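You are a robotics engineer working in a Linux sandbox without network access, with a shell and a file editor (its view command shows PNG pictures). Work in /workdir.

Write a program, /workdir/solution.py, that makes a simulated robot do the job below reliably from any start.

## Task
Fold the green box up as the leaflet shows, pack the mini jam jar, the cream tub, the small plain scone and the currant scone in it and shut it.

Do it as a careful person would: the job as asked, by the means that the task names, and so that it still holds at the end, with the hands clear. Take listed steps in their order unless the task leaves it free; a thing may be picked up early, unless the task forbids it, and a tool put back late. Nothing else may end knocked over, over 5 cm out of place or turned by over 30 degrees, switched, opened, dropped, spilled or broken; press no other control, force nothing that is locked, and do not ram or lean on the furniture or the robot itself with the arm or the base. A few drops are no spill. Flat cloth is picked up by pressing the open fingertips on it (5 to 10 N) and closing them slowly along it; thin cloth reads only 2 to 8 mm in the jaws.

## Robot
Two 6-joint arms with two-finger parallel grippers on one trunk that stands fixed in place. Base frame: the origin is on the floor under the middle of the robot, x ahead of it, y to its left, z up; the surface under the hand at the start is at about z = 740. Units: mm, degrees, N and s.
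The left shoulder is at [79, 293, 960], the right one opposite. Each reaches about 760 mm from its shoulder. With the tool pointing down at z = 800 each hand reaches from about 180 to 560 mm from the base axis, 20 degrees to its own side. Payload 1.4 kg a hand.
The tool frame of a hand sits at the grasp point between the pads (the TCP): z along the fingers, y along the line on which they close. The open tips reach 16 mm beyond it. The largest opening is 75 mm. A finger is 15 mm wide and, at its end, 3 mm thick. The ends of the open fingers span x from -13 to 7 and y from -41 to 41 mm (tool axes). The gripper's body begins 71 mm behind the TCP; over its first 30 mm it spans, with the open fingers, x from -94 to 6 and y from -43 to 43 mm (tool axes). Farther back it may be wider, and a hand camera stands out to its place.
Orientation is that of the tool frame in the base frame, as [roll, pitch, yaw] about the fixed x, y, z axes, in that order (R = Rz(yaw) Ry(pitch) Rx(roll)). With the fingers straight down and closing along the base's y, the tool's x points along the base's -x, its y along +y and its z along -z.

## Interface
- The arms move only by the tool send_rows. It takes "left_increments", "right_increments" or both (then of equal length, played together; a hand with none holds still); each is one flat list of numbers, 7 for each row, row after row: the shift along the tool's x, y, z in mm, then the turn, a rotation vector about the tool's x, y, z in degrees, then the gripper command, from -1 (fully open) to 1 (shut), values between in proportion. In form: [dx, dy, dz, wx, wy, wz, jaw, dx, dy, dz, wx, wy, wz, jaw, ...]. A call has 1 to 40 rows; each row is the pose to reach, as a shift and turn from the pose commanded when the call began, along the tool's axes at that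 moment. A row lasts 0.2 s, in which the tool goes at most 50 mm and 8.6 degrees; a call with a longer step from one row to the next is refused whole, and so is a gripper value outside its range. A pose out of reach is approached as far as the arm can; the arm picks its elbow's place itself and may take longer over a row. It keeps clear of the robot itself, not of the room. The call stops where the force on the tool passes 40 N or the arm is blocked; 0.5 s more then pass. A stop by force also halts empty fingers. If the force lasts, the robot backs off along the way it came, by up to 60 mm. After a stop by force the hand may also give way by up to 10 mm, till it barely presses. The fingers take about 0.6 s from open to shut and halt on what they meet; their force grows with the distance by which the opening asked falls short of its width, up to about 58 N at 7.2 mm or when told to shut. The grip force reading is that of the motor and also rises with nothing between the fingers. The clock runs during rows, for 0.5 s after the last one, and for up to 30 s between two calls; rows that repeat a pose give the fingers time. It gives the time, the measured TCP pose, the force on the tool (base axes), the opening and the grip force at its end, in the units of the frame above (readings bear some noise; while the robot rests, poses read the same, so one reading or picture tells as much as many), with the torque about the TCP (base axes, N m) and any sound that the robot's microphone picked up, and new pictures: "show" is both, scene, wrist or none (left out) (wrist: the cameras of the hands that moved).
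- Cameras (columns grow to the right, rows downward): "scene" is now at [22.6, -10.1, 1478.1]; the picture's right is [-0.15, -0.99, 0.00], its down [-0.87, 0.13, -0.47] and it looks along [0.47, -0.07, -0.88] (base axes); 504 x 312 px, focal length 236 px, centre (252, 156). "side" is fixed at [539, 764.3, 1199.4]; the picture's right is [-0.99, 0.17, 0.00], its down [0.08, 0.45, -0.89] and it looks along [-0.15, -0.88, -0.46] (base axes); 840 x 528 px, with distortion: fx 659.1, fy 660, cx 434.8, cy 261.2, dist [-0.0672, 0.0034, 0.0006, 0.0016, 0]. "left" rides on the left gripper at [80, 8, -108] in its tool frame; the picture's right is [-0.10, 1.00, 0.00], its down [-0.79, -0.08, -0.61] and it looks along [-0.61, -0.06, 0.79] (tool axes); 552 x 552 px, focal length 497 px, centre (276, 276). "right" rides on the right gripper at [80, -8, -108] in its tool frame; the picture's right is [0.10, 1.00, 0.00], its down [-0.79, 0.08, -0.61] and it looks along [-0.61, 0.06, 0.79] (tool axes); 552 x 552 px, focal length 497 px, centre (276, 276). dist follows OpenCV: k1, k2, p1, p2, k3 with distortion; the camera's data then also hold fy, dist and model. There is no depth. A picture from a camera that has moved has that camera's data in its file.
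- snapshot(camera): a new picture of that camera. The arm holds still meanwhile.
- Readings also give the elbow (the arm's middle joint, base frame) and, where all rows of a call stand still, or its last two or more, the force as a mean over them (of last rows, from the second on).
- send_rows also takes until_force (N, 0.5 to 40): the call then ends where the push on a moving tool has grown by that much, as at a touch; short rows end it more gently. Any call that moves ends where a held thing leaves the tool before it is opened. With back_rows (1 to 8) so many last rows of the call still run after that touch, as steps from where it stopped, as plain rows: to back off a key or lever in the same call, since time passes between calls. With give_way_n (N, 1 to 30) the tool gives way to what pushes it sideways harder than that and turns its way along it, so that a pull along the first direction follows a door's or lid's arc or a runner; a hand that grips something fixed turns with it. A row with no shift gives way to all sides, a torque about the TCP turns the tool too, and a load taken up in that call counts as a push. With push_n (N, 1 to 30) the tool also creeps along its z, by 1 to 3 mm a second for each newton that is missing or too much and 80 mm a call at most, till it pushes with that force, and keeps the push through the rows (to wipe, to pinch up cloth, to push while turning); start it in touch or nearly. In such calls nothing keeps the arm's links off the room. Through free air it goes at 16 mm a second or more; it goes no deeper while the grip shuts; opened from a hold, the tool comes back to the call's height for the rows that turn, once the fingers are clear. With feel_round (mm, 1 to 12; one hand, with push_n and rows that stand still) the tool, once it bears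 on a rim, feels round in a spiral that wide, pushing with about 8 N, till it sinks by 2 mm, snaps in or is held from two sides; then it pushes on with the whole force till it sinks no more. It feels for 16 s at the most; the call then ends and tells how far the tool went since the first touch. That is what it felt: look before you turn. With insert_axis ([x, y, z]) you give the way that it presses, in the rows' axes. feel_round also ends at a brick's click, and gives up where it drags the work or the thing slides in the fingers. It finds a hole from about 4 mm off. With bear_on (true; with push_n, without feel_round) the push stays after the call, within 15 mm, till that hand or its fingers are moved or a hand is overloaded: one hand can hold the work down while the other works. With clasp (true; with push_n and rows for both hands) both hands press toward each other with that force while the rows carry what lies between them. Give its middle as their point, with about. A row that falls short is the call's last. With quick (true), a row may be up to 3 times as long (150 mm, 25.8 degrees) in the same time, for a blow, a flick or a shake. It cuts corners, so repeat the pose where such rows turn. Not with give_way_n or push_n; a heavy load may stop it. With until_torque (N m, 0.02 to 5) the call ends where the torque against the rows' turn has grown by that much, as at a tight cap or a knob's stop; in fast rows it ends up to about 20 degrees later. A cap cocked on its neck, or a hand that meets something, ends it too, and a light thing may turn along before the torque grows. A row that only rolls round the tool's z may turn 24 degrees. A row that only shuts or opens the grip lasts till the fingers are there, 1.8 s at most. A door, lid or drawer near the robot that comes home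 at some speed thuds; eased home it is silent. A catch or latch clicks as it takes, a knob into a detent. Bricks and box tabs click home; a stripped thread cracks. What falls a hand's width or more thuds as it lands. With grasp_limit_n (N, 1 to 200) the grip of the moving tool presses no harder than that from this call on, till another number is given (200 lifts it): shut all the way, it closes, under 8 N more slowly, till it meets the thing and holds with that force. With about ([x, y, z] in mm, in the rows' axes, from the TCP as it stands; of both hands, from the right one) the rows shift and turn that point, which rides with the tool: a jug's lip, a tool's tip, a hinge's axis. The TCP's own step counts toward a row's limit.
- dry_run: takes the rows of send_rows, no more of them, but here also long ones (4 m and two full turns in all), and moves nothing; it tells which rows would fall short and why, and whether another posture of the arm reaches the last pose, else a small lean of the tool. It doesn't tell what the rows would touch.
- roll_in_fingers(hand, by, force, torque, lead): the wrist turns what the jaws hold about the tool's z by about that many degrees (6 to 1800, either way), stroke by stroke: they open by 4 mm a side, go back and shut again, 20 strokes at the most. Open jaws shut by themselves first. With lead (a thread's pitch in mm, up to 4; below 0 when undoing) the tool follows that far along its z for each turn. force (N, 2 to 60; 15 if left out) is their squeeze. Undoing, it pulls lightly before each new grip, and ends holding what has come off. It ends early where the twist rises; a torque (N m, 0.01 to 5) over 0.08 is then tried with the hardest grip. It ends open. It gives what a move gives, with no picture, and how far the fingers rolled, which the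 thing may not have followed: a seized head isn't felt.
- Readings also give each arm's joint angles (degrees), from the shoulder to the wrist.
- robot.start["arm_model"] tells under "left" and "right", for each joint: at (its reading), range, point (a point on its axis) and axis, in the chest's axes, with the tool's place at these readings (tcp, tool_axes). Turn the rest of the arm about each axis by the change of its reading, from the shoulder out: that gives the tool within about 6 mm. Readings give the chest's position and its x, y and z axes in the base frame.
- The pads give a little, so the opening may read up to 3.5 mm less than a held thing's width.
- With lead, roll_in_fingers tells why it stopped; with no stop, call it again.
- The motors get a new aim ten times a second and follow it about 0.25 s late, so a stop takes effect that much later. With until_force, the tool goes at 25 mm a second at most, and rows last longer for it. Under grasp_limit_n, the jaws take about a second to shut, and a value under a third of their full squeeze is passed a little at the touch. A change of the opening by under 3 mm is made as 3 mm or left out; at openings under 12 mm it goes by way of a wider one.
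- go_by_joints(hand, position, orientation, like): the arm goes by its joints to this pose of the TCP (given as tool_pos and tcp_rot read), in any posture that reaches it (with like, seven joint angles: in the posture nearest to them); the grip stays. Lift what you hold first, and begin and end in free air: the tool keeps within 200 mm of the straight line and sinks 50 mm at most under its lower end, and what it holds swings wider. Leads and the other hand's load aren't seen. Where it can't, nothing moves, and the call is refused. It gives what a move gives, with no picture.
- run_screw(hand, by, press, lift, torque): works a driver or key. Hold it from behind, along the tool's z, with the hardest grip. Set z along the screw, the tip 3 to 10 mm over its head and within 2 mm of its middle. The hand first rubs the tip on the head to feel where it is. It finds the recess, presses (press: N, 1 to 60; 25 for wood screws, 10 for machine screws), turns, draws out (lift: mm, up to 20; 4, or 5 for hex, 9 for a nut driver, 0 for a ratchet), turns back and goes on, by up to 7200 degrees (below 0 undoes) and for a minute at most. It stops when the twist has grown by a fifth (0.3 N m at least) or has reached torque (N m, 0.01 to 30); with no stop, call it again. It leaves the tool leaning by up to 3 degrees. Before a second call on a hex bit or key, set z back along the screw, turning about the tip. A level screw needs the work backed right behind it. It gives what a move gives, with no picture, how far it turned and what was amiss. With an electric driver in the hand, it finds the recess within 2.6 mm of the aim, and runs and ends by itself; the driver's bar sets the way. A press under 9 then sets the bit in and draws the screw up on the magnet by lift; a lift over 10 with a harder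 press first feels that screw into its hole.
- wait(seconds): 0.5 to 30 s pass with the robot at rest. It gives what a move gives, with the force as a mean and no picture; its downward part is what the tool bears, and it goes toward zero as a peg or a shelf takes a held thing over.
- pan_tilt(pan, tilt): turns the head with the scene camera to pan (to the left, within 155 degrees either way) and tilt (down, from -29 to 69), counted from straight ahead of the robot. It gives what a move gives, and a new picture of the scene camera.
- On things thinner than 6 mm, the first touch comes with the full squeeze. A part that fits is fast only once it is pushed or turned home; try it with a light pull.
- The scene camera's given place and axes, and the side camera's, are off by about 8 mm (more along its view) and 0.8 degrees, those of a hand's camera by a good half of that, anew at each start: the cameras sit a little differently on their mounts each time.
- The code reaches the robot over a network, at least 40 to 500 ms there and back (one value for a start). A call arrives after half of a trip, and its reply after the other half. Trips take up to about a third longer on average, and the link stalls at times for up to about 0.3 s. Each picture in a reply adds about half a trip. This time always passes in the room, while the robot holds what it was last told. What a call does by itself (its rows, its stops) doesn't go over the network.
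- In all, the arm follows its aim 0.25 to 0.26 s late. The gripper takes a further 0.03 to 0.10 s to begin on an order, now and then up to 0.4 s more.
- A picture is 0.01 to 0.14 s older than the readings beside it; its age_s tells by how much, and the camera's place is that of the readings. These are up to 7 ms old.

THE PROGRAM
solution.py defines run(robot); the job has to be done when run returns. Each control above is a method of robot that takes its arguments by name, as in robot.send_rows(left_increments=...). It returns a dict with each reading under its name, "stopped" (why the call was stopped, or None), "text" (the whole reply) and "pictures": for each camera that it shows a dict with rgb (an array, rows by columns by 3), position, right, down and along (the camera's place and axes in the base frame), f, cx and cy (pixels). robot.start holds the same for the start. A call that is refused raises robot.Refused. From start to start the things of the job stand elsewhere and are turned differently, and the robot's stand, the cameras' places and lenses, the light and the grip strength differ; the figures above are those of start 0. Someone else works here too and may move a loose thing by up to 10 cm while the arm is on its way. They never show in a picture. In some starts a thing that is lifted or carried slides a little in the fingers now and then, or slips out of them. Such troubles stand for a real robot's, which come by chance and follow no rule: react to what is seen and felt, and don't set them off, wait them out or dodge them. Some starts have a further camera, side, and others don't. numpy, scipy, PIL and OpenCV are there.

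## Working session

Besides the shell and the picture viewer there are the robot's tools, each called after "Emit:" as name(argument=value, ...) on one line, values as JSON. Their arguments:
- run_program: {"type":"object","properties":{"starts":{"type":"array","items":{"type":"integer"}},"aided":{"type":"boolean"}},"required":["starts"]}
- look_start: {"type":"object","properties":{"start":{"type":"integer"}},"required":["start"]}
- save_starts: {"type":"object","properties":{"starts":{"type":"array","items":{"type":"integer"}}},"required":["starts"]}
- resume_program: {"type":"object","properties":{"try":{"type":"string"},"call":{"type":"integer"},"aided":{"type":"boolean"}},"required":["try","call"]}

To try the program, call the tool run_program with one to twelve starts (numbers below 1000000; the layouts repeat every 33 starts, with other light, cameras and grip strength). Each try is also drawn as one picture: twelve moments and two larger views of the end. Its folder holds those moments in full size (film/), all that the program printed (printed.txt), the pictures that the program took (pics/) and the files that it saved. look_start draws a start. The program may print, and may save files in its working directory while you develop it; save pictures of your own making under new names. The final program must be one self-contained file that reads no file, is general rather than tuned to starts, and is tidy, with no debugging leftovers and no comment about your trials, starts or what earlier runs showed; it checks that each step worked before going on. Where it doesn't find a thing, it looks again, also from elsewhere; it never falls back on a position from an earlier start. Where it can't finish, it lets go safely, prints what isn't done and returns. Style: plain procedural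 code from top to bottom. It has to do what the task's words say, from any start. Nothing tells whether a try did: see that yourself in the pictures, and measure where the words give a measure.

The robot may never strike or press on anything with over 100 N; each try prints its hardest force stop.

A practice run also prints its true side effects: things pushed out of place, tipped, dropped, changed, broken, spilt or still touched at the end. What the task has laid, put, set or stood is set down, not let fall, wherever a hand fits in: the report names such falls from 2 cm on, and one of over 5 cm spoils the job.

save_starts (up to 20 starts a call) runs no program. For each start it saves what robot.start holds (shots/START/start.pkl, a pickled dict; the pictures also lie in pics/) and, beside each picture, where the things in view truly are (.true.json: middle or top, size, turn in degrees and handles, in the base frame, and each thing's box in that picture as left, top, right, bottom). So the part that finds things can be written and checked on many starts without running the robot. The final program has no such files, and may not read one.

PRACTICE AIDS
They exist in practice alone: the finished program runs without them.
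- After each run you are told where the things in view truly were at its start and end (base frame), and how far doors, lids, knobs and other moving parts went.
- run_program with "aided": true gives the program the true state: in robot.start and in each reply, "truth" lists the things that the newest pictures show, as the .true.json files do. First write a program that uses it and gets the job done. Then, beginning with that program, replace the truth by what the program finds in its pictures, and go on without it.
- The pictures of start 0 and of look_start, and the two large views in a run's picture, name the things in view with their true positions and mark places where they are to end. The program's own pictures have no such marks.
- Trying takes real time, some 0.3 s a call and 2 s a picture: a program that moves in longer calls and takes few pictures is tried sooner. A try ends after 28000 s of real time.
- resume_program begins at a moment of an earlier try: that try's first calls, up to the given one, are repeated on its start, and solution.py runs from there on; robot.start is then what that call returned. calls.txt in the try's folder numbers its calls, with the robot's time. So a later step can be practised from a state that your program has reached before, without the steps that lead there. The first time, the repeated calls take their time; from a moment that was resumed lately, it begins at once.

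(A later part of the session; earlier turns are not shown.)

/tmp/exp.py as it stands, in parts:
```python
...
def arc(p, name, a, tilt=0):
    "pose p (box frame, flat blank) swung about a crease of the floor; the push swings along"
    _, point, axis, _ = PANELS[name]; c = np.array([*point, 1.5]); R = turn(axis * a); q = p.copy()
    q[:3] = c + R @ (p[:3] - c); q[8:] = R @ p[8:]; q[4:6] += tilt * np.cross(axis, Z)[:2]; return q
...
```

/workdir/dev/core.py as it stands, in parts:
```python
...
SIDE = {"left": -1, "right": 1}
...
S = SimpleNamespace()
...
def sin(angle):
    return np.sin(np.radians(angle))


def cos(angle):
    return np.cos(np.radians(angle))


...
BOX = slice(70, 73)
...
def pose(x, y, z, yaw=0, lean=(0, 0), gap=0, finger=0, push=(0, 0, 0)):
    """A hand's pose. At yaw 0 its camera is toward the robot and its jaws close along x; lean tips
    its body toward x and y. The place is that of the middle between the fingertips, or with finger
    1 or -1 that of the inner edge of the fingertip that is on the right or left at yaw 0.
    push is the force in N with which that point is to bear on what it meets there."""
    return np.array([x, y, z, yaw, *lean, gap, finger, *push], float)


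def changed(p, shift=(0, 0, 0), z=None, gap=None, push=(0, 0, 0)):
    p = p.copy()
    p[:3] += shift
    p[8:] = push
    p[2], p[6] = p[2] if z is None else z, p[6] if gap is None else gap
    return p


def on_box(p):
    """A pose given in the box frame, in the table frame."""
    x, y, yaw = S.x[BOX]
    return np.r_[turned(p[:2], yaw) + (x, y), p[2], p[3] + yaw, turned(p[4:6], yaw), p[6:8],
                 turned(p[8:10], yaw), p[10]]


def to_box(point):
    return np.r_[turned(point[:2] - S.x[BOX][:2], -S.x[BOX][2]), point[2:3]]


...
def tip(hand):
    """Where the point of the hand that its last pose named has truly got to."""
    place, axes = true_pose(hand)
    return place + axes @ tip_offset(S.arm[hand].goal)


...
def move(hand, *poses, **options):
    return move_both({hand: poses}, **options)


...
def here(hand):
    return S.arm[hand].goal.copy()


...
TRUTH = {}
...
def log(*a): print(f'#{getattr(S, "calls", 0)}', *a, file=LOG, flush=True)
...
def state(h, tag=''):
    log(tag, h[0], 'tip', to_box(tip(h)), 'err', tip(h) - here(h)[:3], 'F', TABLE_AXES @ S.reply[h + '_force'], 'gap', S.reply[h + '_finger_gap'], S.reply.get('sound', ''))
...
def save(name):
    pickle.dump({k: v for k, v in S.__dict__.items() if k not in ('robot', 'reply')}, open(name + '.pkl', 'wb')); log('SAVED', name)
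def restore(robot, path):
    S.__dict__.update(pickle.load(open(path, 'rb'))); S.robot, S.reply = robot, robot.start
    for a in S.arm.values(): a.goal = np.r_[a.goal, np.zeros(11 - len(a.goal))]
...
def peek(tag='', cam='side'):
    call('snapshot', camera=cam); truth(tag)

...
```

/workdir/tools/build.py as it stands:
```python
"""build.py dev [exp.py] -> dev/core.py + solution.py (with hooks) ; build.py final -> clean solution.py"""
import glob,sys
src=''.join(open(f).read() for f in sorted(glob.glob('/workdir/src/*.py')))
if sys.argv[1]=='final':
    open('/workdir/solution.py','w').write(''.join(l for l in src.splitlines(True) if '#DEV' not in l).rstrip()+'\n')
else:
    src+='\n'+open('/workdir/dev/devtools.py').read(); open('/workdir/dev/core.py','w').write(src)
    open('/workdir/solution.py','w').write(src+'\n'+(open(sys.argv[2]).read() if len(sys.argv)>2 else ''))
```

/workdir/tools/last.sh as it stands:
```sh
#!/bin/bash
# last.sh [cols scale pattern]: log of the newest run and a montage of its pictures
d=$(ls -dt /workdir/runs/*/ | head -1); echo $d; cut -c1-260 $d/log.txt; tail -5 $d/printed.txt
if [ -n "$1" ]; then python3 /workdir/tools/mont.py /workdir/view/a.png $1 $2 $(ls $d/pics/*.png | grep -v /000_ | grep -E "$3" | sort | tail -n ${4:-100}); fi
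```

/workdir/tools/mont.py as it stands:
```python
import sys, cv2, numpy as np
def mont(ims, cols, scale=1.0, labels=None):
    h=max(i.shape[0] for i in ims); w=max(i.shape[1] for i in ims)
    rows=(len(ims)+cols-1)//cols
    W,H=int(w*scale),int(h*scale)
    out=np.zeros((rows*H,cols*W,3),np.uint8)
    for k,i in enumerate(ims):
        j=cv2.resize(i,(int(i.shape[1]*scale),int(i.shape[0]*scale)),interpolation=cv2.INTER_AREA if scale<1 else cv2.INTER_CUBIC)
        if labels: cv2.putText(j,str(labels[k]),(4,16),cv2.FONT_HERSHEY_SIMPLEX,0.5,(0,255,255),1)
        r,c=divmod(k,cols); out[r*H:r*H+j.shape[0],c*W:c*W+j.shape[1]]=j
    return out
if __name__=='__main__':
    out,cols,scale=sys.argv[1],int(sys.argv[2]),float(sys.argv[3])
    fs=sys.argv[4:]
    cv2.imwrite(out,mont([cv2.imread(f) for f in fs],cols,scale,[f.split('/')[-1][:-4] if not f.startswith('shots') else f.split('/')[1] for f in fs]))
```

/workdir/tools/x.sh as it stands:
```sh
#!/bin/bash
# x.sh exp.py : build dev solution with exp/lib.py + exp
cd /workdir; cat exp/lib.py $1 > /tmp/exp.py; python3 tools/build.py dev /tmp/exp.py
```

```bash
cd /workdir; cat > exp/e4.py <<'E'
def run(robot):
    restore(robot,'/workdir/runs/025_start2/h.pkl')
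    move('left',on_box(pose(-30,45,3,-30,(-15,0),push=(0,-4,-26))),step=8); state('left')
    for alpha,N,gap in ((10,9,40),(10,13,40)):
        p=pose(35,-127,1,90,(8,-alpha),gap,-1)
        move('right',on_box(changed(p,(0,-6,12))))
        move('right',on_box(changed(p,(0,-4,0),push=(0,0,-4))),step=5); state('right',('down',alpha,N))
        move('right',on_box(changed(p,push=(0,N,-6))),step=5); state('right','preload'); peek('','right')
        q=changed(p,push=(-N*.2,N,0))
        for a in (0,7,12,17,22,27,32,37):
            move('right',on_box(arc(changed(q,push=(-N*.2,N,min(a/6,2.4))),'front',a)),step=10); state('right',a); peek('','right')
            if to_box(tip('right'))[1]>-105: break
        move('right',changed(here('right'),(0,-25,0))); peek('released','right')
        if TRUTH['green box front wall']['now']>8: break
E
tools/x.sh exp/e4.py; sed -i 's/^g\[.run.\]/g["TRUTH"].update({"green box front wall":dict(now=0)})\n&/' dev/fake.py; python3 dev/fake.py 2>&1 | tail -3
```

```text
fake ok 53
```

Emit:
resume_program(try="025_start2", call=36, aided=true)

```text
start 2: the program ran to its end; ended at 111 s after 31 calls; force stops 0; side effects: tea box is still touched; picture: runs/027_start2/film.png
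truly, at the start (base frame, mm): green box middle [388.0, -44.0, 742.0], turned -90.0 degrees; mini jam jar middle [568.0, -282.0, 761.0], turned -25.0 degrees; green box inside top [392.0, -44.0, 743.0], turned -90.0 degrees; cream tub middle [515.0, -431.0, 757.0], turned -10.0 degrees; small plain scone middle [658.0, 192.0, 758.0], turned 87.0 degrees; currant scone middle [363.0, 282.0, 758.0], turned 44.0 degrees; green box right front ear middle [295.0, -171.0, 742.0], turned to -0.0 degrees (shut 90.0, open 0.0); green box left front ear middle [295.0, 84.0, 742.0], turned to -0.0 degrees (shut 90.0, open 0.0); green box right outer wall middle [389.0, -180.0, 742.0], turned to 0.0 degrees (shut 90.0, open 0.0); green box right wall top middle [389.0, -216.0, 742.0], turned to -0.0 degrees (shut 90.0, open 0.0); green box right inner wall middle [389.0, -252.0, 742.0], turned to -0.0 degrees (shut 90.0, open 0.0); green box front wall middle [294.0, -44.0, 742.0], turned to -0.0 degrees (shut 90.0, open 0.0); green box left outer wall middle [388.0, 93.0, 742.0], turned to 0.0 degrees (shut 90.0, open 0.0); green box right back ear middle [482.0, -171.0, 742.0], turned to -0.0 degrees (shut 90.0, open 0.0); green box left wall top middle [388.0, 129.0, 742.0], turned to -0.0 degrees (shut 90.0, open 0.0); green box left inner wall middle [388.0, 165.0, 742.0], turned to -0.0 degrees (shut 90.0, open 0.0)
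truly, at the end (base frame, mm): green box middle [394.0, -32.0, 741.0], turned -90.0 degrees; mini jam jar middle [568.0, -282.0, 761.0], turned -25.0 degrees; green box inside top [398.0, -32.0, 743.0], turned -90.0 degrees; cream tub middle [515.0, -431.0, 757.0], turned -10.0 degrees; small plain scone middle [658.0, 192.0, 758.0], turned 87.0 degrees; currant scone middle [363.0, 282.0, 758.0], turned 44.0 degrees; green box front wall middle [299.0, -32.0, 742.0], turned to 0.0 degrees (shut 90.0, open 0.0); green box back wall middle [488.0, -32.0, 742.0], turned to 0.0 degrees (shut 90.0, open 0.0); green box left back ear middle [487.0, 95.0, 742.0], turned to 0.0 degrees (shut 90.0, open 0.0); green box right front ear middle [300.0, -160.0, 742.0], turned to 0.0 degrees (shut 90.0, open 0.0); green box left outer wall middle [393.0, 104.0, 742.0], turned to 0.0 degrees (shut 90.0, open 0.0); green box left wall top middle [393.0, 141.0, 742.0], turned to -0.0 degrees (shut 90.0, open 0.0); green box lid middle [581.0, -32.0, 742.0], turned to -0.0 degrees (shut 90.0, open 0.0); green box left front ear middle [300.0, 95.0, 742.0], turned to 0.0 degrees (shut 90.0, open 0.0); green box left lid wing middle [582.0, 85.0, 742.0], turned to 0.0 degrees (shut 90.0, open 0.0); green box right outer wall middle [394.0, -169.0, 742.0], turned to 0.1 degrees (shut 90.0, open 0.0)
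truly, parts that move: green box right front ear turns from 90 (shut) to 0 (open) degrees: -0 at the start, -0 to -0 on the way, 0 at the end; green box left front ear turns from 90 (shut) to 0 (open) degrees: -0 at the start, -0 to -0 on the way, 0 at the end; green box right outer wall turns from 90 (shut) to 0 (open) degrees: 0 at the start, 0 to 0.1 on the way, 0.1 at the end; green box right wall top turns from 90 (shut) to 0 (open) degrees: -0 at the start, -0 to -0 on the way, -0 at the end; green box right inner wall turns from 90 (shut) to 0 (open) degrees: -0 at the start, -0 to -0 on the way, -0 at the end; green box front wall turns from 90 (shut) to 0 (open) degrees: -0 at the start, -0 to 11.6 on the way, 0 at the end; green box left outer wall turns from 90 (shut) to 0 (open) degrees: 0 at the start, 0 to 0 on the way, 0 at the end; green box right back ear turns from 90 (shut) to 0 (open) degrees: -0 at the start, -0 to -0 on the way, 0 at the end
```

```bash
cd /workdir; rm -f view/a.png; tools/last.sh 2 0.6 . 4 
```

```text
/workdir/runs/027_start2/
#37  l tip [-36.7  39.8  -1.3] err [-6.8 -5.1 -4.3] F [-1.3  3.1 27. ] gap 0.0 
#39 ('down', 10, 9) r tip [  38.7 -137.     2.4] err [ 3.6 -6.1  1.4] F [ 0.  -2.9  9.8] gap 39.1 
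#40 preload r tip [  36.1 -125.1    2.7] err [1.1 1.9 1.7] F [  2.9 -11.4   7.1] gap 39.8 
#41  TRUTH  (32.0, 393.0, 741.0, 0.0, 0)
#42 0 r tip [  36.5 -124.2    2.8] err [1.5 2.8 1.8] F [ 5.5 -8.9 -2.2] gap 39.6 
#43  TRUTH  (32.0, 393.0, 741.0, 0.0, 0)
#44 7 r tip [  35.7 -123.8    6.3] err [ 0.8  2.7 -2.7] F [ 2.6 -9.1 -3.1] gap 39.8 
#45  TRUTH Fr=3 (32.0, 393.0, 741.0, 0.0, 0)
#46 12 r tip [  34.9 -124.1   11.8] err [-0.1  1.6 -2.8] F [ 0.7 -9.1 -3.9] gap 39.8 
#47  TRUTH Fr=8 (32.0, 393.0, 741.0, 0.0, 0)
#48 17 r tip [  34.9 -123.4   16.2] err [-0.1  0.9 -4. ] F [ 1.9 -8.3 -3.2] gap 39.8 
#49  TRUTH Fr=12 (32.0, 393.0, 742.0, 0.0, 0)
#50 22 r tip [  7.9 -73.5  41. ] err [-26.6  49.2  15.5] F [-1.5  0.8 -1.6] gap 39.1 
#51  TRUTH  (32.0, 393.0, 741.0, 0.0, 0)
#53 released TRUTH  (32.0, 393.0, 741.0, 0.0, 0)
#55 ('down', 10, 13) r tip [  37.6 -136.9    2.6] err [ 2.5 -5.9  1.6] F [ 2.6 -3.9  8.2] gap 39.1 
#56 preload r tip [  34.6 -123.4    3.5] err [-0.3  3.6  2.5] F [  1.8 -14.9   2.4] gap 40.0 
#57  TRUTH  (32.0, 393.0, 741.0, 0.0, 0)
#58 0 r tip [  34.9 -122.1    3.6] err [-0.   4.9  2.6] F [  6.2 -14.2  -1.5] gap 40.0 
#59  TRUTH  (32.0, 393.0, 741.0, 0.0, 0)
#60 7 r tip [  33.8 -121.6    7.2] err [-1.1  5.  -1.8] F [  2.8 -13.6  -3.9] gap 40.0 
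#61  TRUTH Fr=3 (32.0, 393.0, 741.0, 0.0, 0)
#62 STOP stopped in row 1 (right hand): the arm was blocked (hand on something outside); the commanded pose is now the measured one []
#62 12 r tip [  40.4 -135.5   11.6] err [0. 0. 0.] F [ 0.4 -0.4  0.2] gap 39.1 
#63  TRUTH  (32.0, 394.0, 741.0, 0.0, 0)
#64 17 r tip [-13.5 -26.8  63.9] err [-47.5  98.   43.8] F [ 0.8 -0.3 -1.5] gap 39.1 
#65  TRUTH  (32.0, 394.0, 741.0, 0.0, 0)
#67 released TRUTH  (32.0, 394.0, 741.0, 0.0, 0)
```

```bash
cd /workdir; cat > exp/e4.py <<'E'
def run(robot):
    restore(robot,'/workdir/runs/025_start2/h.pkl')
    S.x[BOX][1]+=1
    for name,x,y,alpha,N,tilt in (('right front ear',155.4,-88,8,3,0),('right back ear',155.4,90,8,3,-1),('right outer',237.9,0,8,3,0)):
        p=pose(x,y,1,0,(alpha,-8 if y>0 else 0),45,1)
        move('right',on_box(changed(p,(8,0,60))),on_box(changed(p,(6,0,12))))
        move('right',on_box(changed(p,(4,0,0),push=(0,0,-3))),step=5); state('right',('down',name))
        move('right',on_box(changed(p,push=(-N-3,0,-4))),step=5); state('right','preload')
        q=changed(p,push=(-N,0,0))
        for a in (0,7,14,20,26,32,38,45) if x<200 else (0,5,10,15,20,25,30):
            g=on_box(arc(changed(q,push=(-N,0,min(a/14,1)*.8)),name,a,tilt))
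            move('right',g,step=10); state('right',a); peek('','right')
            if np.linalg.norm(tip('right')-g[:3])>12: break
        move('right',changed(here('right'),(25,0,0))); peek('released','right'); move('right',changed(here('right'),z=90))
E
tools/x.sh exp/e4.py; python3 dev/fake.py 2>&1 | tail -3
```

```text
fake ok 60
```

Emit:
resume_program(try="025_start2", call=36, aided=true)

```text
start 2: the program ran to its end; ended at 140 s after 58 calls; force stops 0; side effects: tea box is still touched; picture: runs/028_start2/film.png
truly, at the start (base frame, mm): green box middle [388.0, -44.0, 742.0], turned -90.0 degrees; mini jam jar middle [568.0, -282.0, 761.0], turned -25.0 degrees; green box inside top [392.0, -44.0, 743.0], turned -90.0 degrees; cream tub middle [515.0, -431.0, 757.0], turned -10.0 degrees; small plain scone middle [658.0, 192.0, 758.0], turned 87.0 degrees; currant scone middle [363.0, 282.0, 758.0], turned 44.0 degrees; green box right front ear middle [295.0, -171.0, 742.0], turned to -0.0 degrees (shut 90.0, open 0.0); green box left front ear middle [295.0, 84.0, 742.0], turned to -0.0 degrees (shut 90.0, open 0.0); green box right outer wall middle [389.0, -180.0, 742.0], turned to 0.0 degrees (shut 90.0, open 0.0); green box right wall top middle [389.0, -216.0, 742.0], turned to -0.0 degrees (shut 90.0, open 0.0); green box right inner wall middle [389.0, -252.0, 742.0], turned to -0.0 degrees (shut 90.0, open 0.0); green box front wall middle [294.0, -44.0, 742.0], turned to -0.0 degrees (shut 90.0, open 0.0); green box left outer wall middle [388.0, 93.0, 742.0], turned to 0.0 degrees (shut 90.0, open 0.0); green box right back ear middle [482.0, -171.0, 742.0], turned to -0.0 degrees (shut 90.0, open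 0.0); green box left wall top middle [388.0, 129.0, 742.0], turned to -0.0 degrees (shut 90.0, open 0.0); green box left inner wall middle [388.0, 165.0, 742.0], turned to -0.0 degrees (shut 90.0, open 0.0)
truly, at the end (base frame, mm): green box middle [392.0, -32.0, 741.0], turned -90.0 degrees; mini jam jar middle [568.0, -282.0, 761.0], turned -25.0 degrees; green box inside top [396.0, -32.0, 743.0], turned -90.0 degrees; cream tub middle [515.0, -431.0, 757.0], turned -10.0 degrees; small plain scone middle [658.0, 192.0, 758.0], turned 87.0 degrees; currant scone middle [363.0, 282.0, 758.0], turned 44.0 degrees; green box back wall middle [487.0, -32.0, 741.0], turned to 0.0 degrees (shut 90.0, open 0.0); green box left back ear middle [487.0, 95.0, 742.0], turned to 0.0 degrees (shut 90.0, open 0.0); green box right inner wall middle [391.0, -240.0, 742.0], turned to -0.8 degrees (shut 90.0, open 0.0); green box left outer wall middle [393.0, 105.0, 742.0], turned to 0.0 degrees (shut 90.0, open 0.0); green box right wall top middle [391.0, -205.0, 742.0], turned to -0.8 degrees (shut 90.0, open 0.0); green box right outer wall middle [391.0, -168.0, 742.0], turned to 0.8 degrees (shut 90.0, open 0.0); green box left wall top middle [394.0, 141.0, 742.0], turned to -0.0 degrees (shut 90.0, open 0.0); green box front wall middle [298.0, -31.0, 742.0], turned to 0.1 degrees (shut 90.0, open 0.0); green box lid middle [580.0, -33.0, 742.0], turned to -0.0 degrees (shut 90.0, open 0.0); green box left lid wing middle [581.0, 84.0, 742.0], turned to 0.0 degrees (shut 90.0, open 0.0)
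truly, parts that move: green box right front ear turns from 90 (shut) to 0 (open) degrees: -0 at the start, -0 to 18.3 on the way, 3 at the end; green box left front ear turns from 90 (shut) to 0 (open) degrees: -0 at the start, -0 to -0 on the way, 0 at the end; green box right outer wall turns from 90 (shut) to 0 (open) degrees: 0 at the start, 0 to 10 on the way, 0.8 at the end; green box right wall top turns from 90 (shut) to 0 (open) degrees: -0 at the start, -0.8 to 9.9 on the way, -0.8 at the end; green box right inner wall turns from 90 (shut) to 0 (open) degrees: -0 at the start, -0.8 to 9.3 on the way, -0.8 at the end; green box front wall turns from 90 (shut) to 0 (open) degrees: -0 at the start, -0 to 0.1 on the way, 0.1 at the end; green box left outer wall turns from 90 (shut) to 0 (open) degrees: 0 at the start, 0 to 0 on the way, 0 at the end; green box right back ear turns from 90 (shut) to 0 (open) degrees: -0 at the start, -0 to 39.5 on the way, 15.4 at the end
```

```bash
cd /workdir; rm -f view/a.png; tools/last.sh | sed 's/(3[0-9].0, 39.*//; s/gap.*//' | awk '/TRUTH/{printf " |%s\n", substr($0,5); next}{printf "\n%s",$0}' | grep .
```

```text
/workdir/runs/028_start2/
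#38 ('down', 'right front ear') r tip [162.1 -93.2   1.6] err [ 2.6 -5.2  0.6] F [ 2.2 -2.1  8.2] 
#39 preload r tip [154.  -92.7   1.8] err [-1.4 -4.7  0.8] F [ 7.2 -2.9  5.7] 
#40 0 r tip [153.7 -92.9   2.8] err [-1.7 -4.9  1.8] F [ 2.5 -0.7 -1.9]  | TRUTH rFrEa=1 
#42 7 r tip [153.7 -92.7   8.6] err [-1.4 -4.7  0.8] F [ 2.3 -1.8 -1.5]  | TRUTH rFrEa=7 
#44 14 r tip [153.1 -92.2  16. ] err [-0.8 -4.1  1.5] F [ 3.6 -3.6 -1.5]  | TRUTH rFrEa=14 
#46 20 r tip [152.  -92.3  19.8] err [-0.3 -4.3 -0.3] F [ 3.2  0.1 -2.8]  | TRUTH rFrEa=18 
#48 26 r tip [138.9 -84.1  29.1] err [-11.    4.    3.6] F [ 0.3 -0.1 -1. ]  | TRUTH rFrEa=3 
 |released TRUTH rFrEa=3 
#54 ('down', 'right back ear') r tip [161.4  87.2   1.7] err [ 2.  -2.8  0.7] F [ 0.1 -0.6  6.5] 
#55 preload r tip [154.4  87.1   1.6] err [-1.  -2.9  0.6] F [ 8.3 -4.4  5.5] 
#56 0 r tip [153.7  87.2   1.5] err [-1.7 -2.7  0.5] F [ 0.8  4.5 -1.2]  | TRUTH  
#58 7 r tip [153.7  87.1   4.4] err [-1.4 -2.8 -3.4] F [ 0.8  1.8 -2.1]  | TRUTH rBaEa=3 
#60 14 r tip [154.5  87.8  10.4] err [ 0.6 -2.2 -4.1] F [ 3.   3.2 -2.6]  | TRUTH rBaEa=9 
#62 20 r tip [153.9  87.5  15.4] err [ 1.6 -2.5 -4.7] F [ 3.1 -0.6 -2.5]  | TRUTH rBaEa=14 
#64 26 r tip [152.   87.5  21.2] err [ 2.  -2.5 -4.3] F [ 3.7 -0.1 -2.3]  | TRUTH rBaEa=20 
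#66 32 r tip [149.6  87.6  26.3] err [ 2.4 -2.4 -4.4] F [ 4.8  0.3 -1.7]  | TRUTH rBaEa=26 
#68 38 r tip [146.5  87.5  32.3] err [ 2.5 -2.5 -3.2] F [ 4.2 -1.  -1.1]  | TRUTH rBaEa=33 
#70 45 r tip [142.6  87.2  37.4] err [ 3.2 -2.8 -3.2] F [ 5.  -4.   0.7]  | TRUTH rBaEa=40 
 |released TRUTH rBaEa=15 
#76 ('down', 'right outer') r tip [242.5  -3.7   1.7] err [ 0.6 -3.7  0.7] F [0.5 0.2 6.2] 
#77 preload r tip [237.3  -3.5   1.8] err [-0.7 -3.5  0.8] F [ 7.8 -4.4  6.4] 
#78 0 r tip [236.7  -3.5   2.2] err [-1.2 -3.5  1.2] F [ 2.2 -2.4 -1.7]  | TRUTH rBaEa=15 rFrEa=3 
#80 5 r tip [237.2  -3.6  11.2] err [-0.2 -3.6 -1.5] F [ 2.5 -1.7 -1.8]  | TRUTH rBaEa=15 rFrEa=3 rIn=1 rOu=3 rTo=1 
#82 10 r tip [236.7  -3.3  23.5] err [ 0.7 -3.3 -0.9] F [ 4.5  0.8 -3.4]  | TRUTH rBaEa=15 rFrEa=3 rIn=4 rOu=5 rTo=4 
#84 15 r tip [232.9  -3.3  36. ] err [-0.5 -3.3  0.2] F [ 4.6 -0.1 -1.5]  | TRUTH rBaEa=15 rFrEa=3 rIn=7 rOu=7 rTo=8 
#86 20 r tip [229.   -3.6  46.5] err [-1.  -3.6 -0.6] F [ 3.8 -0.9 -1.3]  | TRUTH rBaEa=15 rFrEa=3 rIn=9 rOu=10 rTo=10 
#88 25 r tip [214.3  -2.6  57.6] err [-11.2  -2.5  -0.3] F [-0.1 -0.8 -1.4]  | TRUTH rBaEa=15 rFrEa=3 rIn=-1 rOu=1 rTo=-1 
#90 30 r tip [207.8   1.5  66.9] err [-12.3   1.6  -1.5] F [ 0.7 -0.2 -1.8]  | TRUTH rBaEa=15 rFrEa=3 rIn=-1 rOu=1 rTo=-1 
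 |released TRUTH rBaEa=15 rIn=-1 rOu=1 rTo=-1 
```

```bash
cd /workdir
cat > tools/lg.sh <<'E'
#!/bin/bash
d=$(ls -dt /workdir/runs/*/ | head -1); echo $d; cut -c1-240 $d/log.txt | sed 's/  */ /g; s/\[ /[/g; s/ \]/]/g; s/\.0,/,/g' | awk '/TRUTH/{sub(/^#[0-9]+ /,""); sub(/TRUTH/,""); printf " |%s", $0; next}{printf "\n%s",$0}' | grep . | tail -n ${1:-200}; tail -4 $d/printed.txt
E
chmod +x tools/lg.sh
cat > exp/e4.py <<'E'
def run(robot):
    restore(robot,'/workdir/runs/025_start2/h.pkl')
    S.x[BOX][1]+=1
    for name,alpha,N,tilt in (('front',6,6,-1),):
        p=pose(70,-127,1,90,(10,-alpha),50,-1)
        move('right',on_box(changed(p,(0,-6,12))))
        move('right',on_box(changed(p,(0,-4,0),push=(0,0,-3))),step=5); state('right',('down',name))
        move('right',on_box(changed(p,push=(0,N+3,-5))),step=5); state('right','preload')
        for a in (0,7,14,20,26,32,38):
            g=on_box(arc(changed(p,push=(0,N,min(a/14,1)*2.4)),name,a,tilt))
            move('right',g,step=10); state('right',a); peek('','right')
            if np.linalg.norm(tip('right')-g[:3])>12: break
        move('right',changed(here('right'),(0,-6,25))); peek('released','right'); move('right',changed(here('right'),z=90))
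    save('f')
E
tools/x.sh exp/e4.py; python3 dev/fake.py 2>&1 | tail -3
```

```text
fake ok 44
```

Emit:
resume_program(try="025_start2", call=36, aided=true)

```text
start 2: the program ran to its end; ended at 85 s after 8 calls; force stops 0; side effects: tea box is still touched; picture: runs/029_start2/film.png
truly, at the start (base frame, mm): green box middle [388.0, -44.0, 742.0], turned -90.0 degrees; mini jam jar middle [568.0, -282.0, 761.0], turned -25.0 degrees; green box inside top [392.0, -44.0, 743.0], turned -90.0 degrees; cream tub middle [515.0, -431.0, 757.0], turned -10.0 degrees; small plain scone middle [658.0, 192.0, 758.0], turned 87.0 degrees; currant scone middle [363.0, 282.0, 758.0], turned 44.0 degrees; green box right front ear middle [295.0, -171.0, 742.0], turned to -0.0 degrees (shut 90.0, open 0.0); green box left front ear middle [295.0, 84.0, 742.0], turned to -0.0 degrees (shut 90.0, open 0.0); green box right outer wall middle [389.0, -180.0, 742.0], turned to 0.0 degrees (shut 90.0, open 0.0); green box right wall top middle [389.0, -216.0, 742.0], turned to -0.0 degrees (shut 90.0, open 0.0); green box right inner wall middle [389.0, -252.0, 742.0], turned to -0.0 degrees (shut 90.0, open 0.0); green box front wall middle [294.0, -44.0, 742.0], turned to -0.0 degrees (shut 90.0, open 0.0); green box left outer wall middle [388.0, 93.0, 742.0], turned to 0.0 degrees (shut 90.0, open 0.0); green box right back ear middle [482.0, -171.0, 742.0], turned to -0.0 degrees (shut 90.0, open 0.0); green box left wall top middle [388.0, 129.0, 742.0], turned to -0.0 degrees (shut 90.0, open 0.0); green box left inner wall middle [388.0, 165.0, 742.0], turned to -0.0 degrees (shut 90.0, open 0.0)
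truly, at the end (base frame, mm): green box middle [402.0, -36.0, 741.0], turned -85.0 degrees; mini jam jar middle [568.0, -282.0, 761.0], turned -25.0 degrees; green box inside top [406.0, -35.0, 743.0], turned -85.0 degrees; cream tub middle [515.0, -431.0, 757.0], turned -10.0 degrees; small plain scone middle [658.0, 192.0, 758.0], turned 87.0 degrees; currant scone middle [363.0, 282.0, 758.0], turned 44.0 degrees; green box back wall middle [497.0, -28.0, 742.0], turned to 0.0 degrees (shut 90.0, open 0.0); green box left back ear middle [484.0, 99.0, 742.0], turned to 0.1 degrees (shut 90.0, open 0.0); green box left outer wall middle [391.0, 100.0, 742.0], turned to 0.0 degrees (shut 90.0, open 0.0); green box front wall middle [308.0, -43.0, 742.0], turned to 0.1 degrees (shut 90.0, open 0.0); green box right front ear middle [320.0, -170.0, 742.0], turned to 0.1 degrees (shut 90.0, open 0.0); green box left wall top middle [388.0, 137.0, 742.0], turned to -0.0 degrees (shut 90.0, open 0.0); green box lid middle [589.0, -20.0, 742.0], turned to -0.1 degrees (shut 90.0, open 0.0); green box left lid wing middle [580.0, 96.0, 742.0], turned to 0.1 degrees (shut 90.0, open 0.0); green box left front ear middle [299.0, 84.0, 742.0], turned to 0.0 degrees (shut 90.0, open 0.0); green box right back ear middle [506.0, -155.0, 742.0], turned to 0.0 degrees (shut 90.0, open 0.0)
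truly, parts that move: green box right front ear turns from 90 (shut) to 0 (open) degrees: -0 at the start, -0 to 0.1 on the way, 0.1 at the end; green box left front ear turns from 90 (shut) to 0 (open) degrees: -0 at the start, -0 to -0 on the way, 0 at the end; green box right outer wall turns from 90 (shut) to 0 (open) degrees: 0 at the start, 0 to 0.2 on the way, 0.2 at the end; green box right wall top turns from 90 (shut) to 0 (open) degrees: -0 at the start, -0 to -0 on the way, 0 at the end; green box right inner wall turns from 90 (shut) to 0 (open) degrees: -0 at the start, -0 to -0 on the way, -0 at the end; green box front wall turns from 90 (shut) to 0 (open) degrees: -0 at the start, -0 to 0.1 on the way, 0.1 at the end; green box left outer wall turns from 90 (shut) to 0 (open) degrees: 0 at the start, 0 to 0 on the way, 0 at the end; green box right back ear turns from 90 (shut) to 0 (open) degrees: -0 at the start, -0 to -0 on the way, 0 at the end
```

```bash
cd /workdir; tools/lg.sh
```

```text
/workdir/runs/029_start2/
#38 ('down', 'front') r tip [73.4 -135.5 2.7] err [3.4 -4.5 1.7] F [-1.7 1. 8.8] gap 50.0 
#39 preload r tip [68. -111. 3.5] err [-1.8 16. 2.5] F [2.3 -8.9 1.6] gap 50.6 
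#40 0 r tip [65. -110.5 4.6] err [-4.9 16.5 3.6] F [-0.4 -1.9 0.5] gap 50.2  | (36, 402, 741, 5, 0) |released  (36, 402, 741, 5, 0)
#44 SAVED f
```

```bash
cd /workdir; cat > exp/e4.py <<'E'
def run(robot):
    restore(robot,'/workdir/runs/025_start2/h.pkl')
    S.x[BOX][1]+=1
    move('left',on_box(pose(-30,45,3,-30,(-15,0),push=(0,-4,-26))),step=8); state('left')
    for name,alpha,N,tilt in (('front',6,6,-1),):
        p=pose(45,-127,1,90,(12,-alpha),50,-1)
        move('right',on_box(changed(p,(0,-6,12))))
        move('right',on_box(changed(p,(0,-4,0),push=(0,0,-3))),step=5); state('right',('down',name))
        move('right',on_box(changed(p,push=(-1,N+2,-5))),step=5); state('right','preload')
        for a in (0,7,14,20,26,32,38):
            g=on_box(arc(changed(p,push=(-1,N,min(a/14,1)*2.4)),name,a,tilt))
            move('right',g,step=10); state('right',a); peek('','right')
            if np.linalg.norm(tip('right')-g[:3])>12: break
        move('right',changed(here('right'),(0,-6,25))); peek('released','right'); move('right',changed(here('right'),z=90))
    save('f')
E
tools/x.sh exp/e4.py; python3 dev/fake.py 2>&1 | tail -3
```

```text
fake ok 45
```

Emit:
resume_program(try="025_start2", call=36, aided=true)

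```text
start 2: the program ran to its end; ended at 90 s after 13 calls; force stops 0; side effects: tea box is still touched; picture: runs/030_start2/film.png
truly, at the start (base frame, mm): green box middle [388.0, -44.0, 742.0], turned -90.0 degrees; mini jam jar middle [568.0, -282.0, 761.0], turned -25.0 degrees; green box inside top [392.0, -44.0, 743.0], turned -90.0 degrees; cream tub middle [515.0, -431.0, 757.0], turned -10.0 degrees; small plain scone middle [658.0, 192.0, 758.0], turned 87.0 degrees; currant scone middle [363.0, 282.0, 758.0], turned 44.0 degrees; green box right front ear middle [295.0, -171.0, 742.0], turned to -0.0 degrees (shut 90.0, open 0.0); green box left front ear middle [295.0, 84.0, 742.0], turned to -0.0 degrees (shut 90.0, open 0.0); green box right outer wall middle [389.0, -180.0, 742.0], turned to 0.0 degrees (shut 90.0, open 0.0); green box right wall top middle [389.0, -216.0, 742.0], turned to -0.0 degrees (shut 90.0, open 0.0); green box right inner wall middle [389.0, -252.0, 742.0], turned to -0.0 degrees (shut 90.0, open 0.0); green box front wall middle [294.0, -44.0, 742.0], turned to -0.0 degrees (shut 90.0, open 0.0); green box left outer wall middle [388.0, 93.0, 742.0], turned to 0.0 degrees (shut 90.0, open 0.0); green box right back ear middle [482.0, -171.0, 742.0], turned to -0.0 degrees (shut 90.0, open 0.0); green box left wall top middle [388.0, 129.0, 742.0], turned to -0.0 degrees (shut 90.0, open 0.0); green box left inner wall middle [388.0, 165.0, 742.0], turned to -0.0 degrees (shut 90.0, open 0.0)
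truly, at the end (base frame, mm): green box middle [392.0, -32.0, 741.0], turned -90.0 degrees; mini jam jar middle [568.0, -282.0, 761.0], turned -25.0 degrees; green box inside top [396.0, -32.0, 743.0], turned -90.0 degrees; cream tub middle [515.0, -431.0, 757.0], turned -10.0 degrees; small plain scone middle [658.0, 192.0, 758.0], turned 87.0 degrees; currant scone middle [363.0, 282.0, 758.0], turned 44.0 degrees; green box back wall middle [487.0, -33.0, 741.0], turned to 0.0 degrees (shut 90.0, open 0.0); green box left back ear middle [486.0, 95.0, 742.0], turned to 0.0 degrees (shut 90.0, open 0.0); green box left outer wall middle [393.0, 105.0, 742.0], turned to 0.0 degrees (shut 90.0, open 0.0); green box front wall middle [298.0, -31.0, 742.0], turned to -0.0 degrees (shut 90.0, open 0.0); green box right front ear middle [298.0, -159.0, 742.0], turned to -0.0 degrees (shut 90.0, open 0.0); green box left wall top middle [394.0, 141.0, 742.0], turned to -0.0 degrees (shut 90.0, open 0.0); green box lid middle [580.0, -33.0, 742.0], turned to -0.0 degrees (shut 90.0, open 0.0); green box left lid wing middle [581.0, 83.0, 742.0], turned to 0.0 degrees (shut 90.0, open 0.0); green box left front ear middle [300.0, 96.0, 741.0], turned to 0.0 degrees (shut 90.0, open 0.0); green box right back ear middle [485.0, -160.0, 742.0], turned to 0.0 degrees (shut 90.0, open 0.0)
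truly, parts that move: green box right front ear turns from 90 (shut) to 0 (open) degrees: -0 at the start, -0 to -0 on the way, -0 at the end; green box left front ear turns from 90 (shut) to 0 (open) degrees: -0 at the start, -0 to -0 on the way, 0 at the end; green box right outer wall turns from 90 (shut) to 0 (open) degrees: 0 at the start, 0 to 0 on the way, 0 at the end; green box right wall top turns from 90 (shut) to 0 (open) degrees: -0 at the start, -0 to -0 on the way, -0 at the end; green box right inner wall turns from 90 (shut) to 0 (open) degrees: -0 at the start, -0 to -0 on the way, -0 at the end; green box front wall turns from 90 (shut) to 0 (open) degrees: -0 at the start, -0 to 3.8 on the way, -0 at the end; green box left outer wall turns from 90 (shut) to 0 (open) degrees: 0 at the start, 0 to 0 on the way, 0 at the end; green box right back ear turns from 90 (shut) to 0 (open) degrees: -0 at the start, -0 to -0 on the way, 0 at the end
```

```bash
cd /workdir; tools/lg.sh
```

```text
/workdir/runs/030_start2/
#37 l tip [-36.3 39.5 -0.4] err [-6.4 -5.4 -3.4] F [0. 5.4 27.2] gap 0.0 
#39 ('down', 'front') r tip [48.4 -134. 2.8] err [3.4 -3.1 1.8] F [1.1 -1.1 8.6] gap 50.0 
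#40 preload r tip [46.8 -126. 2.4] err [1.8 1. 1.4] F [4.9 -11.7 4.4] gap 50.8 
#41 0 r tip [46.7 -125. 2.8] err [1.8 1.9 1.8] F [-0.4 -1.3 -0.2] gap 50.4  | (32, 392, 741, 0, 0)
#43 7 r tip [46.5 -125.1 6.9] err [1.6 1.5 -2.1] F [3. -5.1 -4.5] gap 50.4  | Fr=4 (32, 392, 741, 0, 0)
#45 14 r tip [28.8 -88.1 26.7] err [-15.8 37.2 9.8] F [-0.3 -0.2 -1.7] gap 50.0  | (32, 392, 741, 0, 0) |released  (32, 392, 741, 0, 0)
#49 SAVED f
```

```bash
cd /workdir
cat >> exp/lib.py <<'E'
def lift_ear(hand,name,N=3,alpha=8,top=42):
    s=SIDE[hand]; d=1 if 'back' in name else -1
    p=pose(s*155.4,d*89,1,0,(s*alpha,0),45,s)
    move(hand,on_box(changed(p,(s*8,0,60))),on_box(changed(p,(s*6,0,12))))
    move(hand,on_box(changed(p,(s*4,0,0),push=(0,0,-3))),step=5)
    move(hand,on_box(changed(p,push=(-s*(N+3),0,-4))),step=5); state(hand,'preload')
    move(hand,*[on_box(arc(changed(p,push=(-s*N,0,min(a/14,1)*.8)),name,a,-1)) for a in np.linspace(0,top,7)],step=10,spin=5); state(hand,'lifted'); peek('',hand)
    move(hand,changed(here(hand),(s*10,0,25)),changed(here(hand),(s*40,0,50))); peek('released',hand)
def wedge(hand,name,top=35,ly=0):
    s=SIDE[hand]; d=1 if 'back' in name else -1
    p=pose(s*92,d*106,3,0,(s*50,ly))
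    move(hand,on_box(changed(p,(s*85,0,50))),on_box(changed(p,(s*65,0,8))))
    move(hand,on_box(changed(p,(s*40,0,0))),on_box(changed(p,(s*15,0,0))),on_box(changed(p,(0,0,2),push=(-s*1,0,0))),step=8); state(hand,'under'); peek('',hand)
    move(hand,*[on_box(changed(arc(changed(p,z=-2),name,a),push=(-s*1.5,-d*3.3*sin(a),3.3*cos(a)*min(a/14,1)))) for a in np.linspace(7,top,5)],step=8); state(hand,'wedged'); peek('',hand); peek()
    move(hand,changed(here(hand),(s*30,0,0)),changed(here(hand),(s*80,0,0))); peek('released',hand)
E
cat > exp/e4.py <<'E'
def run(robot):
    restore(robot,'/workdir/runs/025_start2/h.pkl')
    S.x[BOX][1]+=1
    lift_ear('right','right front ear'); wedge('right','front')
    move('right',changed(here('right'),z=100))
    lift_ear('right','right back ear'); wedge('right','back',30,-15)
    save('w')
E
tools/x.sh exp/e4.py; python3 dev/fake.py 2>&1 | tail -3
```

```text
fake ok 67
```

Emit:
resume_program(try="025_start2", call=36, aided=true)

```text
start 2: the program ran to its end; ended at 126 s after 31 calls; force stops 1, the hardest at 40 N; side effects: none; picture: runs/031_start2/film.png
truly, at the start (base frame, mm): green box middle [388.0, -44.0, 742.0], turned -90.0 degrees; mini jam jar middle [568.0, -282.0, 761.0], turned -25.0 degrees; green box inside top [392.0, -44.0, 743.0], turned -90.0 degrees; cream tub middle [515.0, -431.0, 757.0], turned -10.0 degrees; small plain scone middle [658.0, 192.0, 758.0], turned 87.0 degrees; currant scone middle [363.0, 282.0, 758.0], turned 44.0 degrees; green box right front ear middle [295.0, -171.0, 742.0], turned to -0.0 degrees (shut 90.0, open 0.0); green box left front ear middle [295.0, 84.0, 742.0], turned to -0.0 degrees (shut 90.0, open 0.0); green box right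 outer wall middle [389.0, -180.0, 742.0], turned to 0.0 degrees (shut 90.0, open 0.0); green box right wall top middle [389.0, -216.0, 742.0], turned to -0.0 degrees (shut 90.0, open 0.0); green box right inner wall middle [389.0, -252.0, 742.0], turned to -0.0 degrees (shut 90.0, open 0.0); green box front wall middle [294.0, -44.0, 742.0], turned to -0.0 degrees (shut 90.0, open 0.0); green box left outer wall middle [388.0, 93.0, 742.0], turned to 0.0 degrees (shut 90.0, open 0.0); green box right back ear middle [482.0, -171.0, 742.0], turned to -0.0 degrees (shut 90.0, open 0.0); green box left wall top middle [388.0, 129.0, 742.0], turned to -0.0 degrees (shut 90.0, open 0.0); green box left inner wall middle [388.0, 165.0, 742.0], turned to -0.0 degrees (shut 90.0, open 0.0)
truly, at the end (base frame, mm): green box middle [383.0, 6.0, 742.0], turned -97.0 degrees; mini jam jar middle [568.0, -282.0, 761.0], turned -25.0 degrees; green box inside top [387.0, 5.0, 743.0], turned -97.0 degrees; cream tub middle [515.0, -431.0, 757.0], turned -10.0 degrees; small plain scone middle [658.0, 192.0, 758.0], turned 87.0 degrees; currant scone middle [363.0, 282.0, 758.0], turned 44.0 degrees; green box back wall middle [477.0, -6.0, 742.0], turned to -0.0 degrees (shut 90.0, open 0.0); green box right back ear middle [460.0, -132.0, 742.0], turned to 0.0 degrees (shut 90.0, open 0.0); green box right lid wing middle [555.0, -134.0, 742.0], turned to 0.0 degrees (shut 90.0, open 0.0); green box left back ear middle [492.0, 120.0, 742.0], turned to 0.6 degrees (shut 90.0, open 0.0); green box lid middle [569.0, -18.0, 741.0], turned to 0.0 degrees (shut 90.0, open 0.0); green box right inner wall middle [357.0, -201.0, 742.0], turned to 0.0 degrees (shut 90.0, open 0.0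); green box left outer wall middle [400.0, 141.0, 742.0], turned to 0.0 degrees (shut 90.0, open 0.0); green box right wall top middle [361.0, -166.0, 742.0], turned to 0.0 degrees (shut 90.0, open 0.0); green box front wall middle [290.0, 18.0, 742.0], turned to 1.1 degrees (shut 90.0, open 0.0); green box right outer wall middle [366.0, -130.0, 742.0], turned to 0.0 degrees (shut 90.0, open 0.0)
truly, parts that move: green box right front ear turns from 90 (shut) to 0 (open) degrees: -0 at the start, -0 to 59 on the way, 29.5 at the end; green box left front ear turns from 90 (shut) to 0 (open) degrees: -0 at the start, -0 to -0 on the way, 0 at the end; green box right outer wall turns from 90 (shut) to 0 (open) degrees: 0 at the start, 0 to 0 on the way, 0 at the end; green box right wall top turns from 90 (shut) to 0 (open) degrees: -0 at the start, -0 to -0 on the way, 0 at the end; green box right inner wall turns from 90 (shut) to 0 (open) degrees: -0 at the start, -0 to -0 on the way, 0 at the end; green box front wall turns from 90 (shut) to 0 (open) degrees: -0 at the start, -0 to 2.2 on the way, 1.1 at the end; green box left outer wall turns from 90 (shut) to 0 (open) degrees: 0 at the start, 0 to 0.5 on the way, 0 at the end; green box right back ear turns from 90 (shut) to 0 (open) degrees: -0 at the start, -0 to -0 on the way, 0 at the end
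```

```bash
cd /workdir; tools/lg.sh; tools/last.sh 2 0.7 side 2 >/dev/null
```

```text
/workdir/runs/031_start2/
#39 preload r tip [154. -91.2 1.8] err [-1.4 -2.2 0.8] F [8.2 -4. 5.2] gap 45.5 
#40 lifted r tip [143.4 -91.1 36.6] err [2. -2.1 -1.9] F [4.6 -1.6 -1.1] gap 45.2  | rFrEa=37 (32, 392, 741, 0, 0) |released  rFrEa=14 (32, 392, 741, 0, 0)
#45 STOP stopped in row 7 (right hand): the force on the tool passed its limit at 40 N (the readings are from after the stop); the commanded pose is now the measured one []
#45 under r tip [127.9 -105.2 3.6] err [0. 0. 0.] F [0.6 0. 0.6] gap 0.0  | rFrEa=31 (30, 392, 742, -1, 0)
#47 wedged r tip [91.8 -101.5 24.1] err [-0.2 -1.5 -0.] F [0.9 -2.5 -4.3] gap 0.0  | Ba=6 Fr=2 rFrEa=59 (23, 391, 748, -5, 6) | Ba=6 Fr=2 rFrEa=59 (23, 391, 748, -5, 6) |released  Fr=1 rFrEa=30 (15, 392, 742, -6, 0)
#55 preload r tip [145.1 89.6 0.8] err [-10.3 0.7 -0.2] F [6.3 -8.9 7.3] gap 45.7 
#56 lifted r tip [126.6 87.6 30.5] err [-14.9 -1.3 -8.] F [0.9 0.7 -1.8] gap 45.4  | Fr=1 (5, 391, 742, -5, 0) |released  Fr=1 (5, 391, 742, -5, 0)
#61 under r tip [87.9 105.2 3.8] err [-4.1 -0.8 -1.2] F [0.2 1.8 -1.8] gap 0.0  | Fr=1 (-6, 383, 742, -7, 0)
#63 wedged r tip [79.9 93.1 29.6] err [-12.2 -8.5 8.9] F [1. 6.3 -2.6] gap 0.0  | Fr=1 (-6, 383, 742, -7, 0) | Fr=1 (-6, 383, 742, -7, 0) |released  Fr=1 (-6, 383, 742, -7, 0)
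#67 SAVED w
```

```bash
cd /workdir; d=runs/031_start2; ls $d/pics | tail -12; grep -n "" $d/calls.txt | sed -n 44,47p; python3 tools/mont.py view/a.png 2 0.8 $(ls $d/pics/*side.png | tail -2 | head -1) $(ls $d/pics/*right.png | tail -8 | head -1); tail -n 22 $d/moves.txt | head -8 | cut -c1-250
```

```text
077_right.json
077_right.png
079_right.json
079_right.png
083_right.json
083_right.png
085_right.json
085_right.png
086_side.json
086_side.png
089_right.json
089_right.png
44:44 91.1 s send_rows
45:45 93.3 s send_rows
46:46 93.7 s snapshot
47:47 97.0 s send_rows
1 189.388 312.76 13.0 -0.595 8.0 -0.083 45.0 1.0 0.0 0.0 0.0 18.964 28.275 123.001 28.957 81.393 16.321 19.401 29.011 123.41 28.525 80.972 16.8 19.083 28.161 123.64 28.637 81.224 16.456 1.0 1.0 1.0 -1.0 -0.839 1.0 0.6 -0.6 1.8
1 187.388 312.78 1.0 -0.595 8.0 -0.083 45.0 1.0 0.0 0.0 -3.0 19.31 30.985 123.543 25.787 81.73 16.558 19.747 31.718 123.957 25.347 82.246 17.032 19.437 30.098 123.87 26.438 81.538 16.599 1.0 1.0 1.0 -1.0 1.0 1.0 -0.4 -1.5 7.1
1 183.389 312.822 1.0 -0.595 8.0 -0.083 45.0 1.0 -6.0 0.062 -4.0 21.067 31.031 122.601 22.562 76.108 18.764 21.512 31.779 121.806 22.122 75.595 19.246 20.046 30.703 122.766 27.034 80.621 17.556 1.0 1.0 -1.0 -1.0 -1.0 1.0 -4.0 -8.2 5.2
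1 169.391 312.968 38.466 -0.595 9.0 -0.094 45.0 1.0 -2.765 0.029 -1.413 22.249 25.216 120.029 32.359 78.177 19.842 22.691 24.439 119.249 32.9 78.679 20.329 21.799 25.465 120.185 34.551 80.738 19.023 1.0 -1.0 -1.0 1.0 1.0 1.0 -1.6 -4.6 -1.1
1 209.391 312.968 88.466 -0.595 9.0 -0.094 45.0 1.0 0.0 0.0 0.0 14.887 16.32 118.9 45.295 80.269 12.249 14.446 15.544 118.117 45.841 79.768 11.764 14.828 15.899 119.027 45.148 80.058 12.405 -1.0 -1.0 -1.0 1.0 -1.0 -1.0 0.4 0.5 -1.9
1 184.812 295.806 11.0 -0.595 49.997 -0.52 0.0 0.0 0.0 0.0 0.0 -5.561 38.457 130.501 19.833 39.249 -11.087 -5.127 39.194 130.904 19.412 38.747 -10.615 -5.103 38.8 130.421 19.308 39.317 -10.459 1.0 1.0 1.0 -1.0 -1.0 1.0 -1.2 -1.0 2.6
1 119.878 302.522 24.157 -0.595 49.997 -0.52 0.0 0.0 -1.48 1.908 2.703 7.412 33.705 132.688 3.476 36.954 9.782 6.963 32.926 131.898 4.048 37.47 9.291 7.407 34.274 133.573 5.789 39.894 8.917 -1.0 -1.0 -1.0 1.0 1.0 -1.0 -2.5 -0.9 -4.3
1 199.878 302.522 24.157 -0.595 49.997 -0.52 0.0 0.0 0.0 0.0 0.0 -8.392 37.154 127.375 27.565 39.627 -15.42 -8.835 37.905 126.578 28.111 40.136 -15.91 -8.246 37.106 127.73 26.316 40.312 -15.014 -1.0 1.0 -1.0 1.0 1.0 -1.0 -2.6 2.5 0.3
```

View /workdir/view/a.png

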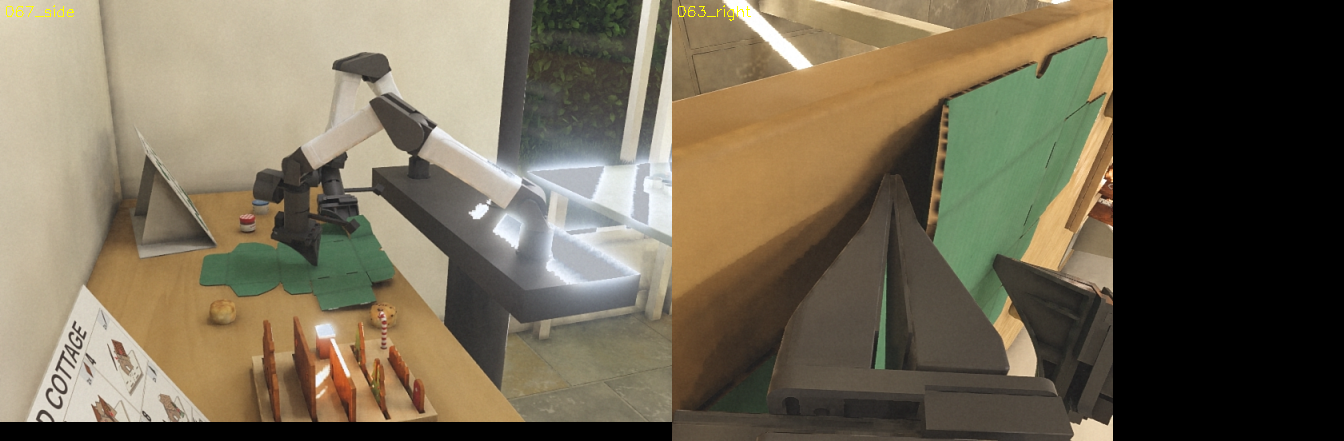

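```bash
cd /workdir; cat > exp/e4.py <<'E'
def run(robot):
    restore(robot,'/workdir/runs/025_start2/h.pkl')
    S.x[BOX][1]+=1
    lift_ear('right','right front ear'); save('e')
    hand='right'; s=1; d=-1
    p=pose(s*92,d*106,3,0,(s*50,0))
    move(hand,on_box(changed(p,(s*85,0,50))),on_box(changed(p,(s*65,0,8))))
    for dx in (40,30,22,15,8,0,-5):
        ok=move(hand,on_box(changed(p,(dx,0,0))),step=8); state(hand,dx); log(S.reply['right_moment'],S.reply['right_joint angles'],S.reply['left_force']); peek('',hand)
        if not ok: log(S.reply['text']); break
E
tools/x.sh exp/e4.py; python3 dev/fake.py 2>&1 | tail -3; python3 - <<'E'
import pickle,numpy as np
st=pickle.load(open('/workdir/shots/2/start.pkl','rb')); print(np.array(st['arm_model']['right']['range']).tolist())
E
```

```text
#55 [-0.01, 0.01, 0.0] [16.9, 14.6, 0.0, 93.6, 71.9, 89.5, 16.8] [-0.5, 0.1, 0.3]
#57 [-0.01, 0.01, 0.0] [16.9, 14.6, 0.0, 93.6, 71.9, 89.5, 16.8] [-0.5, 0.1, 0.3]
fake ok 58
[[-148.0, 173.0], [-88.0, 118.0], [0.0, 0.0], [2.0, 175.0], [-88.0, 88.0], [2.0, 178.0], [-118.0, 118.0]]
```

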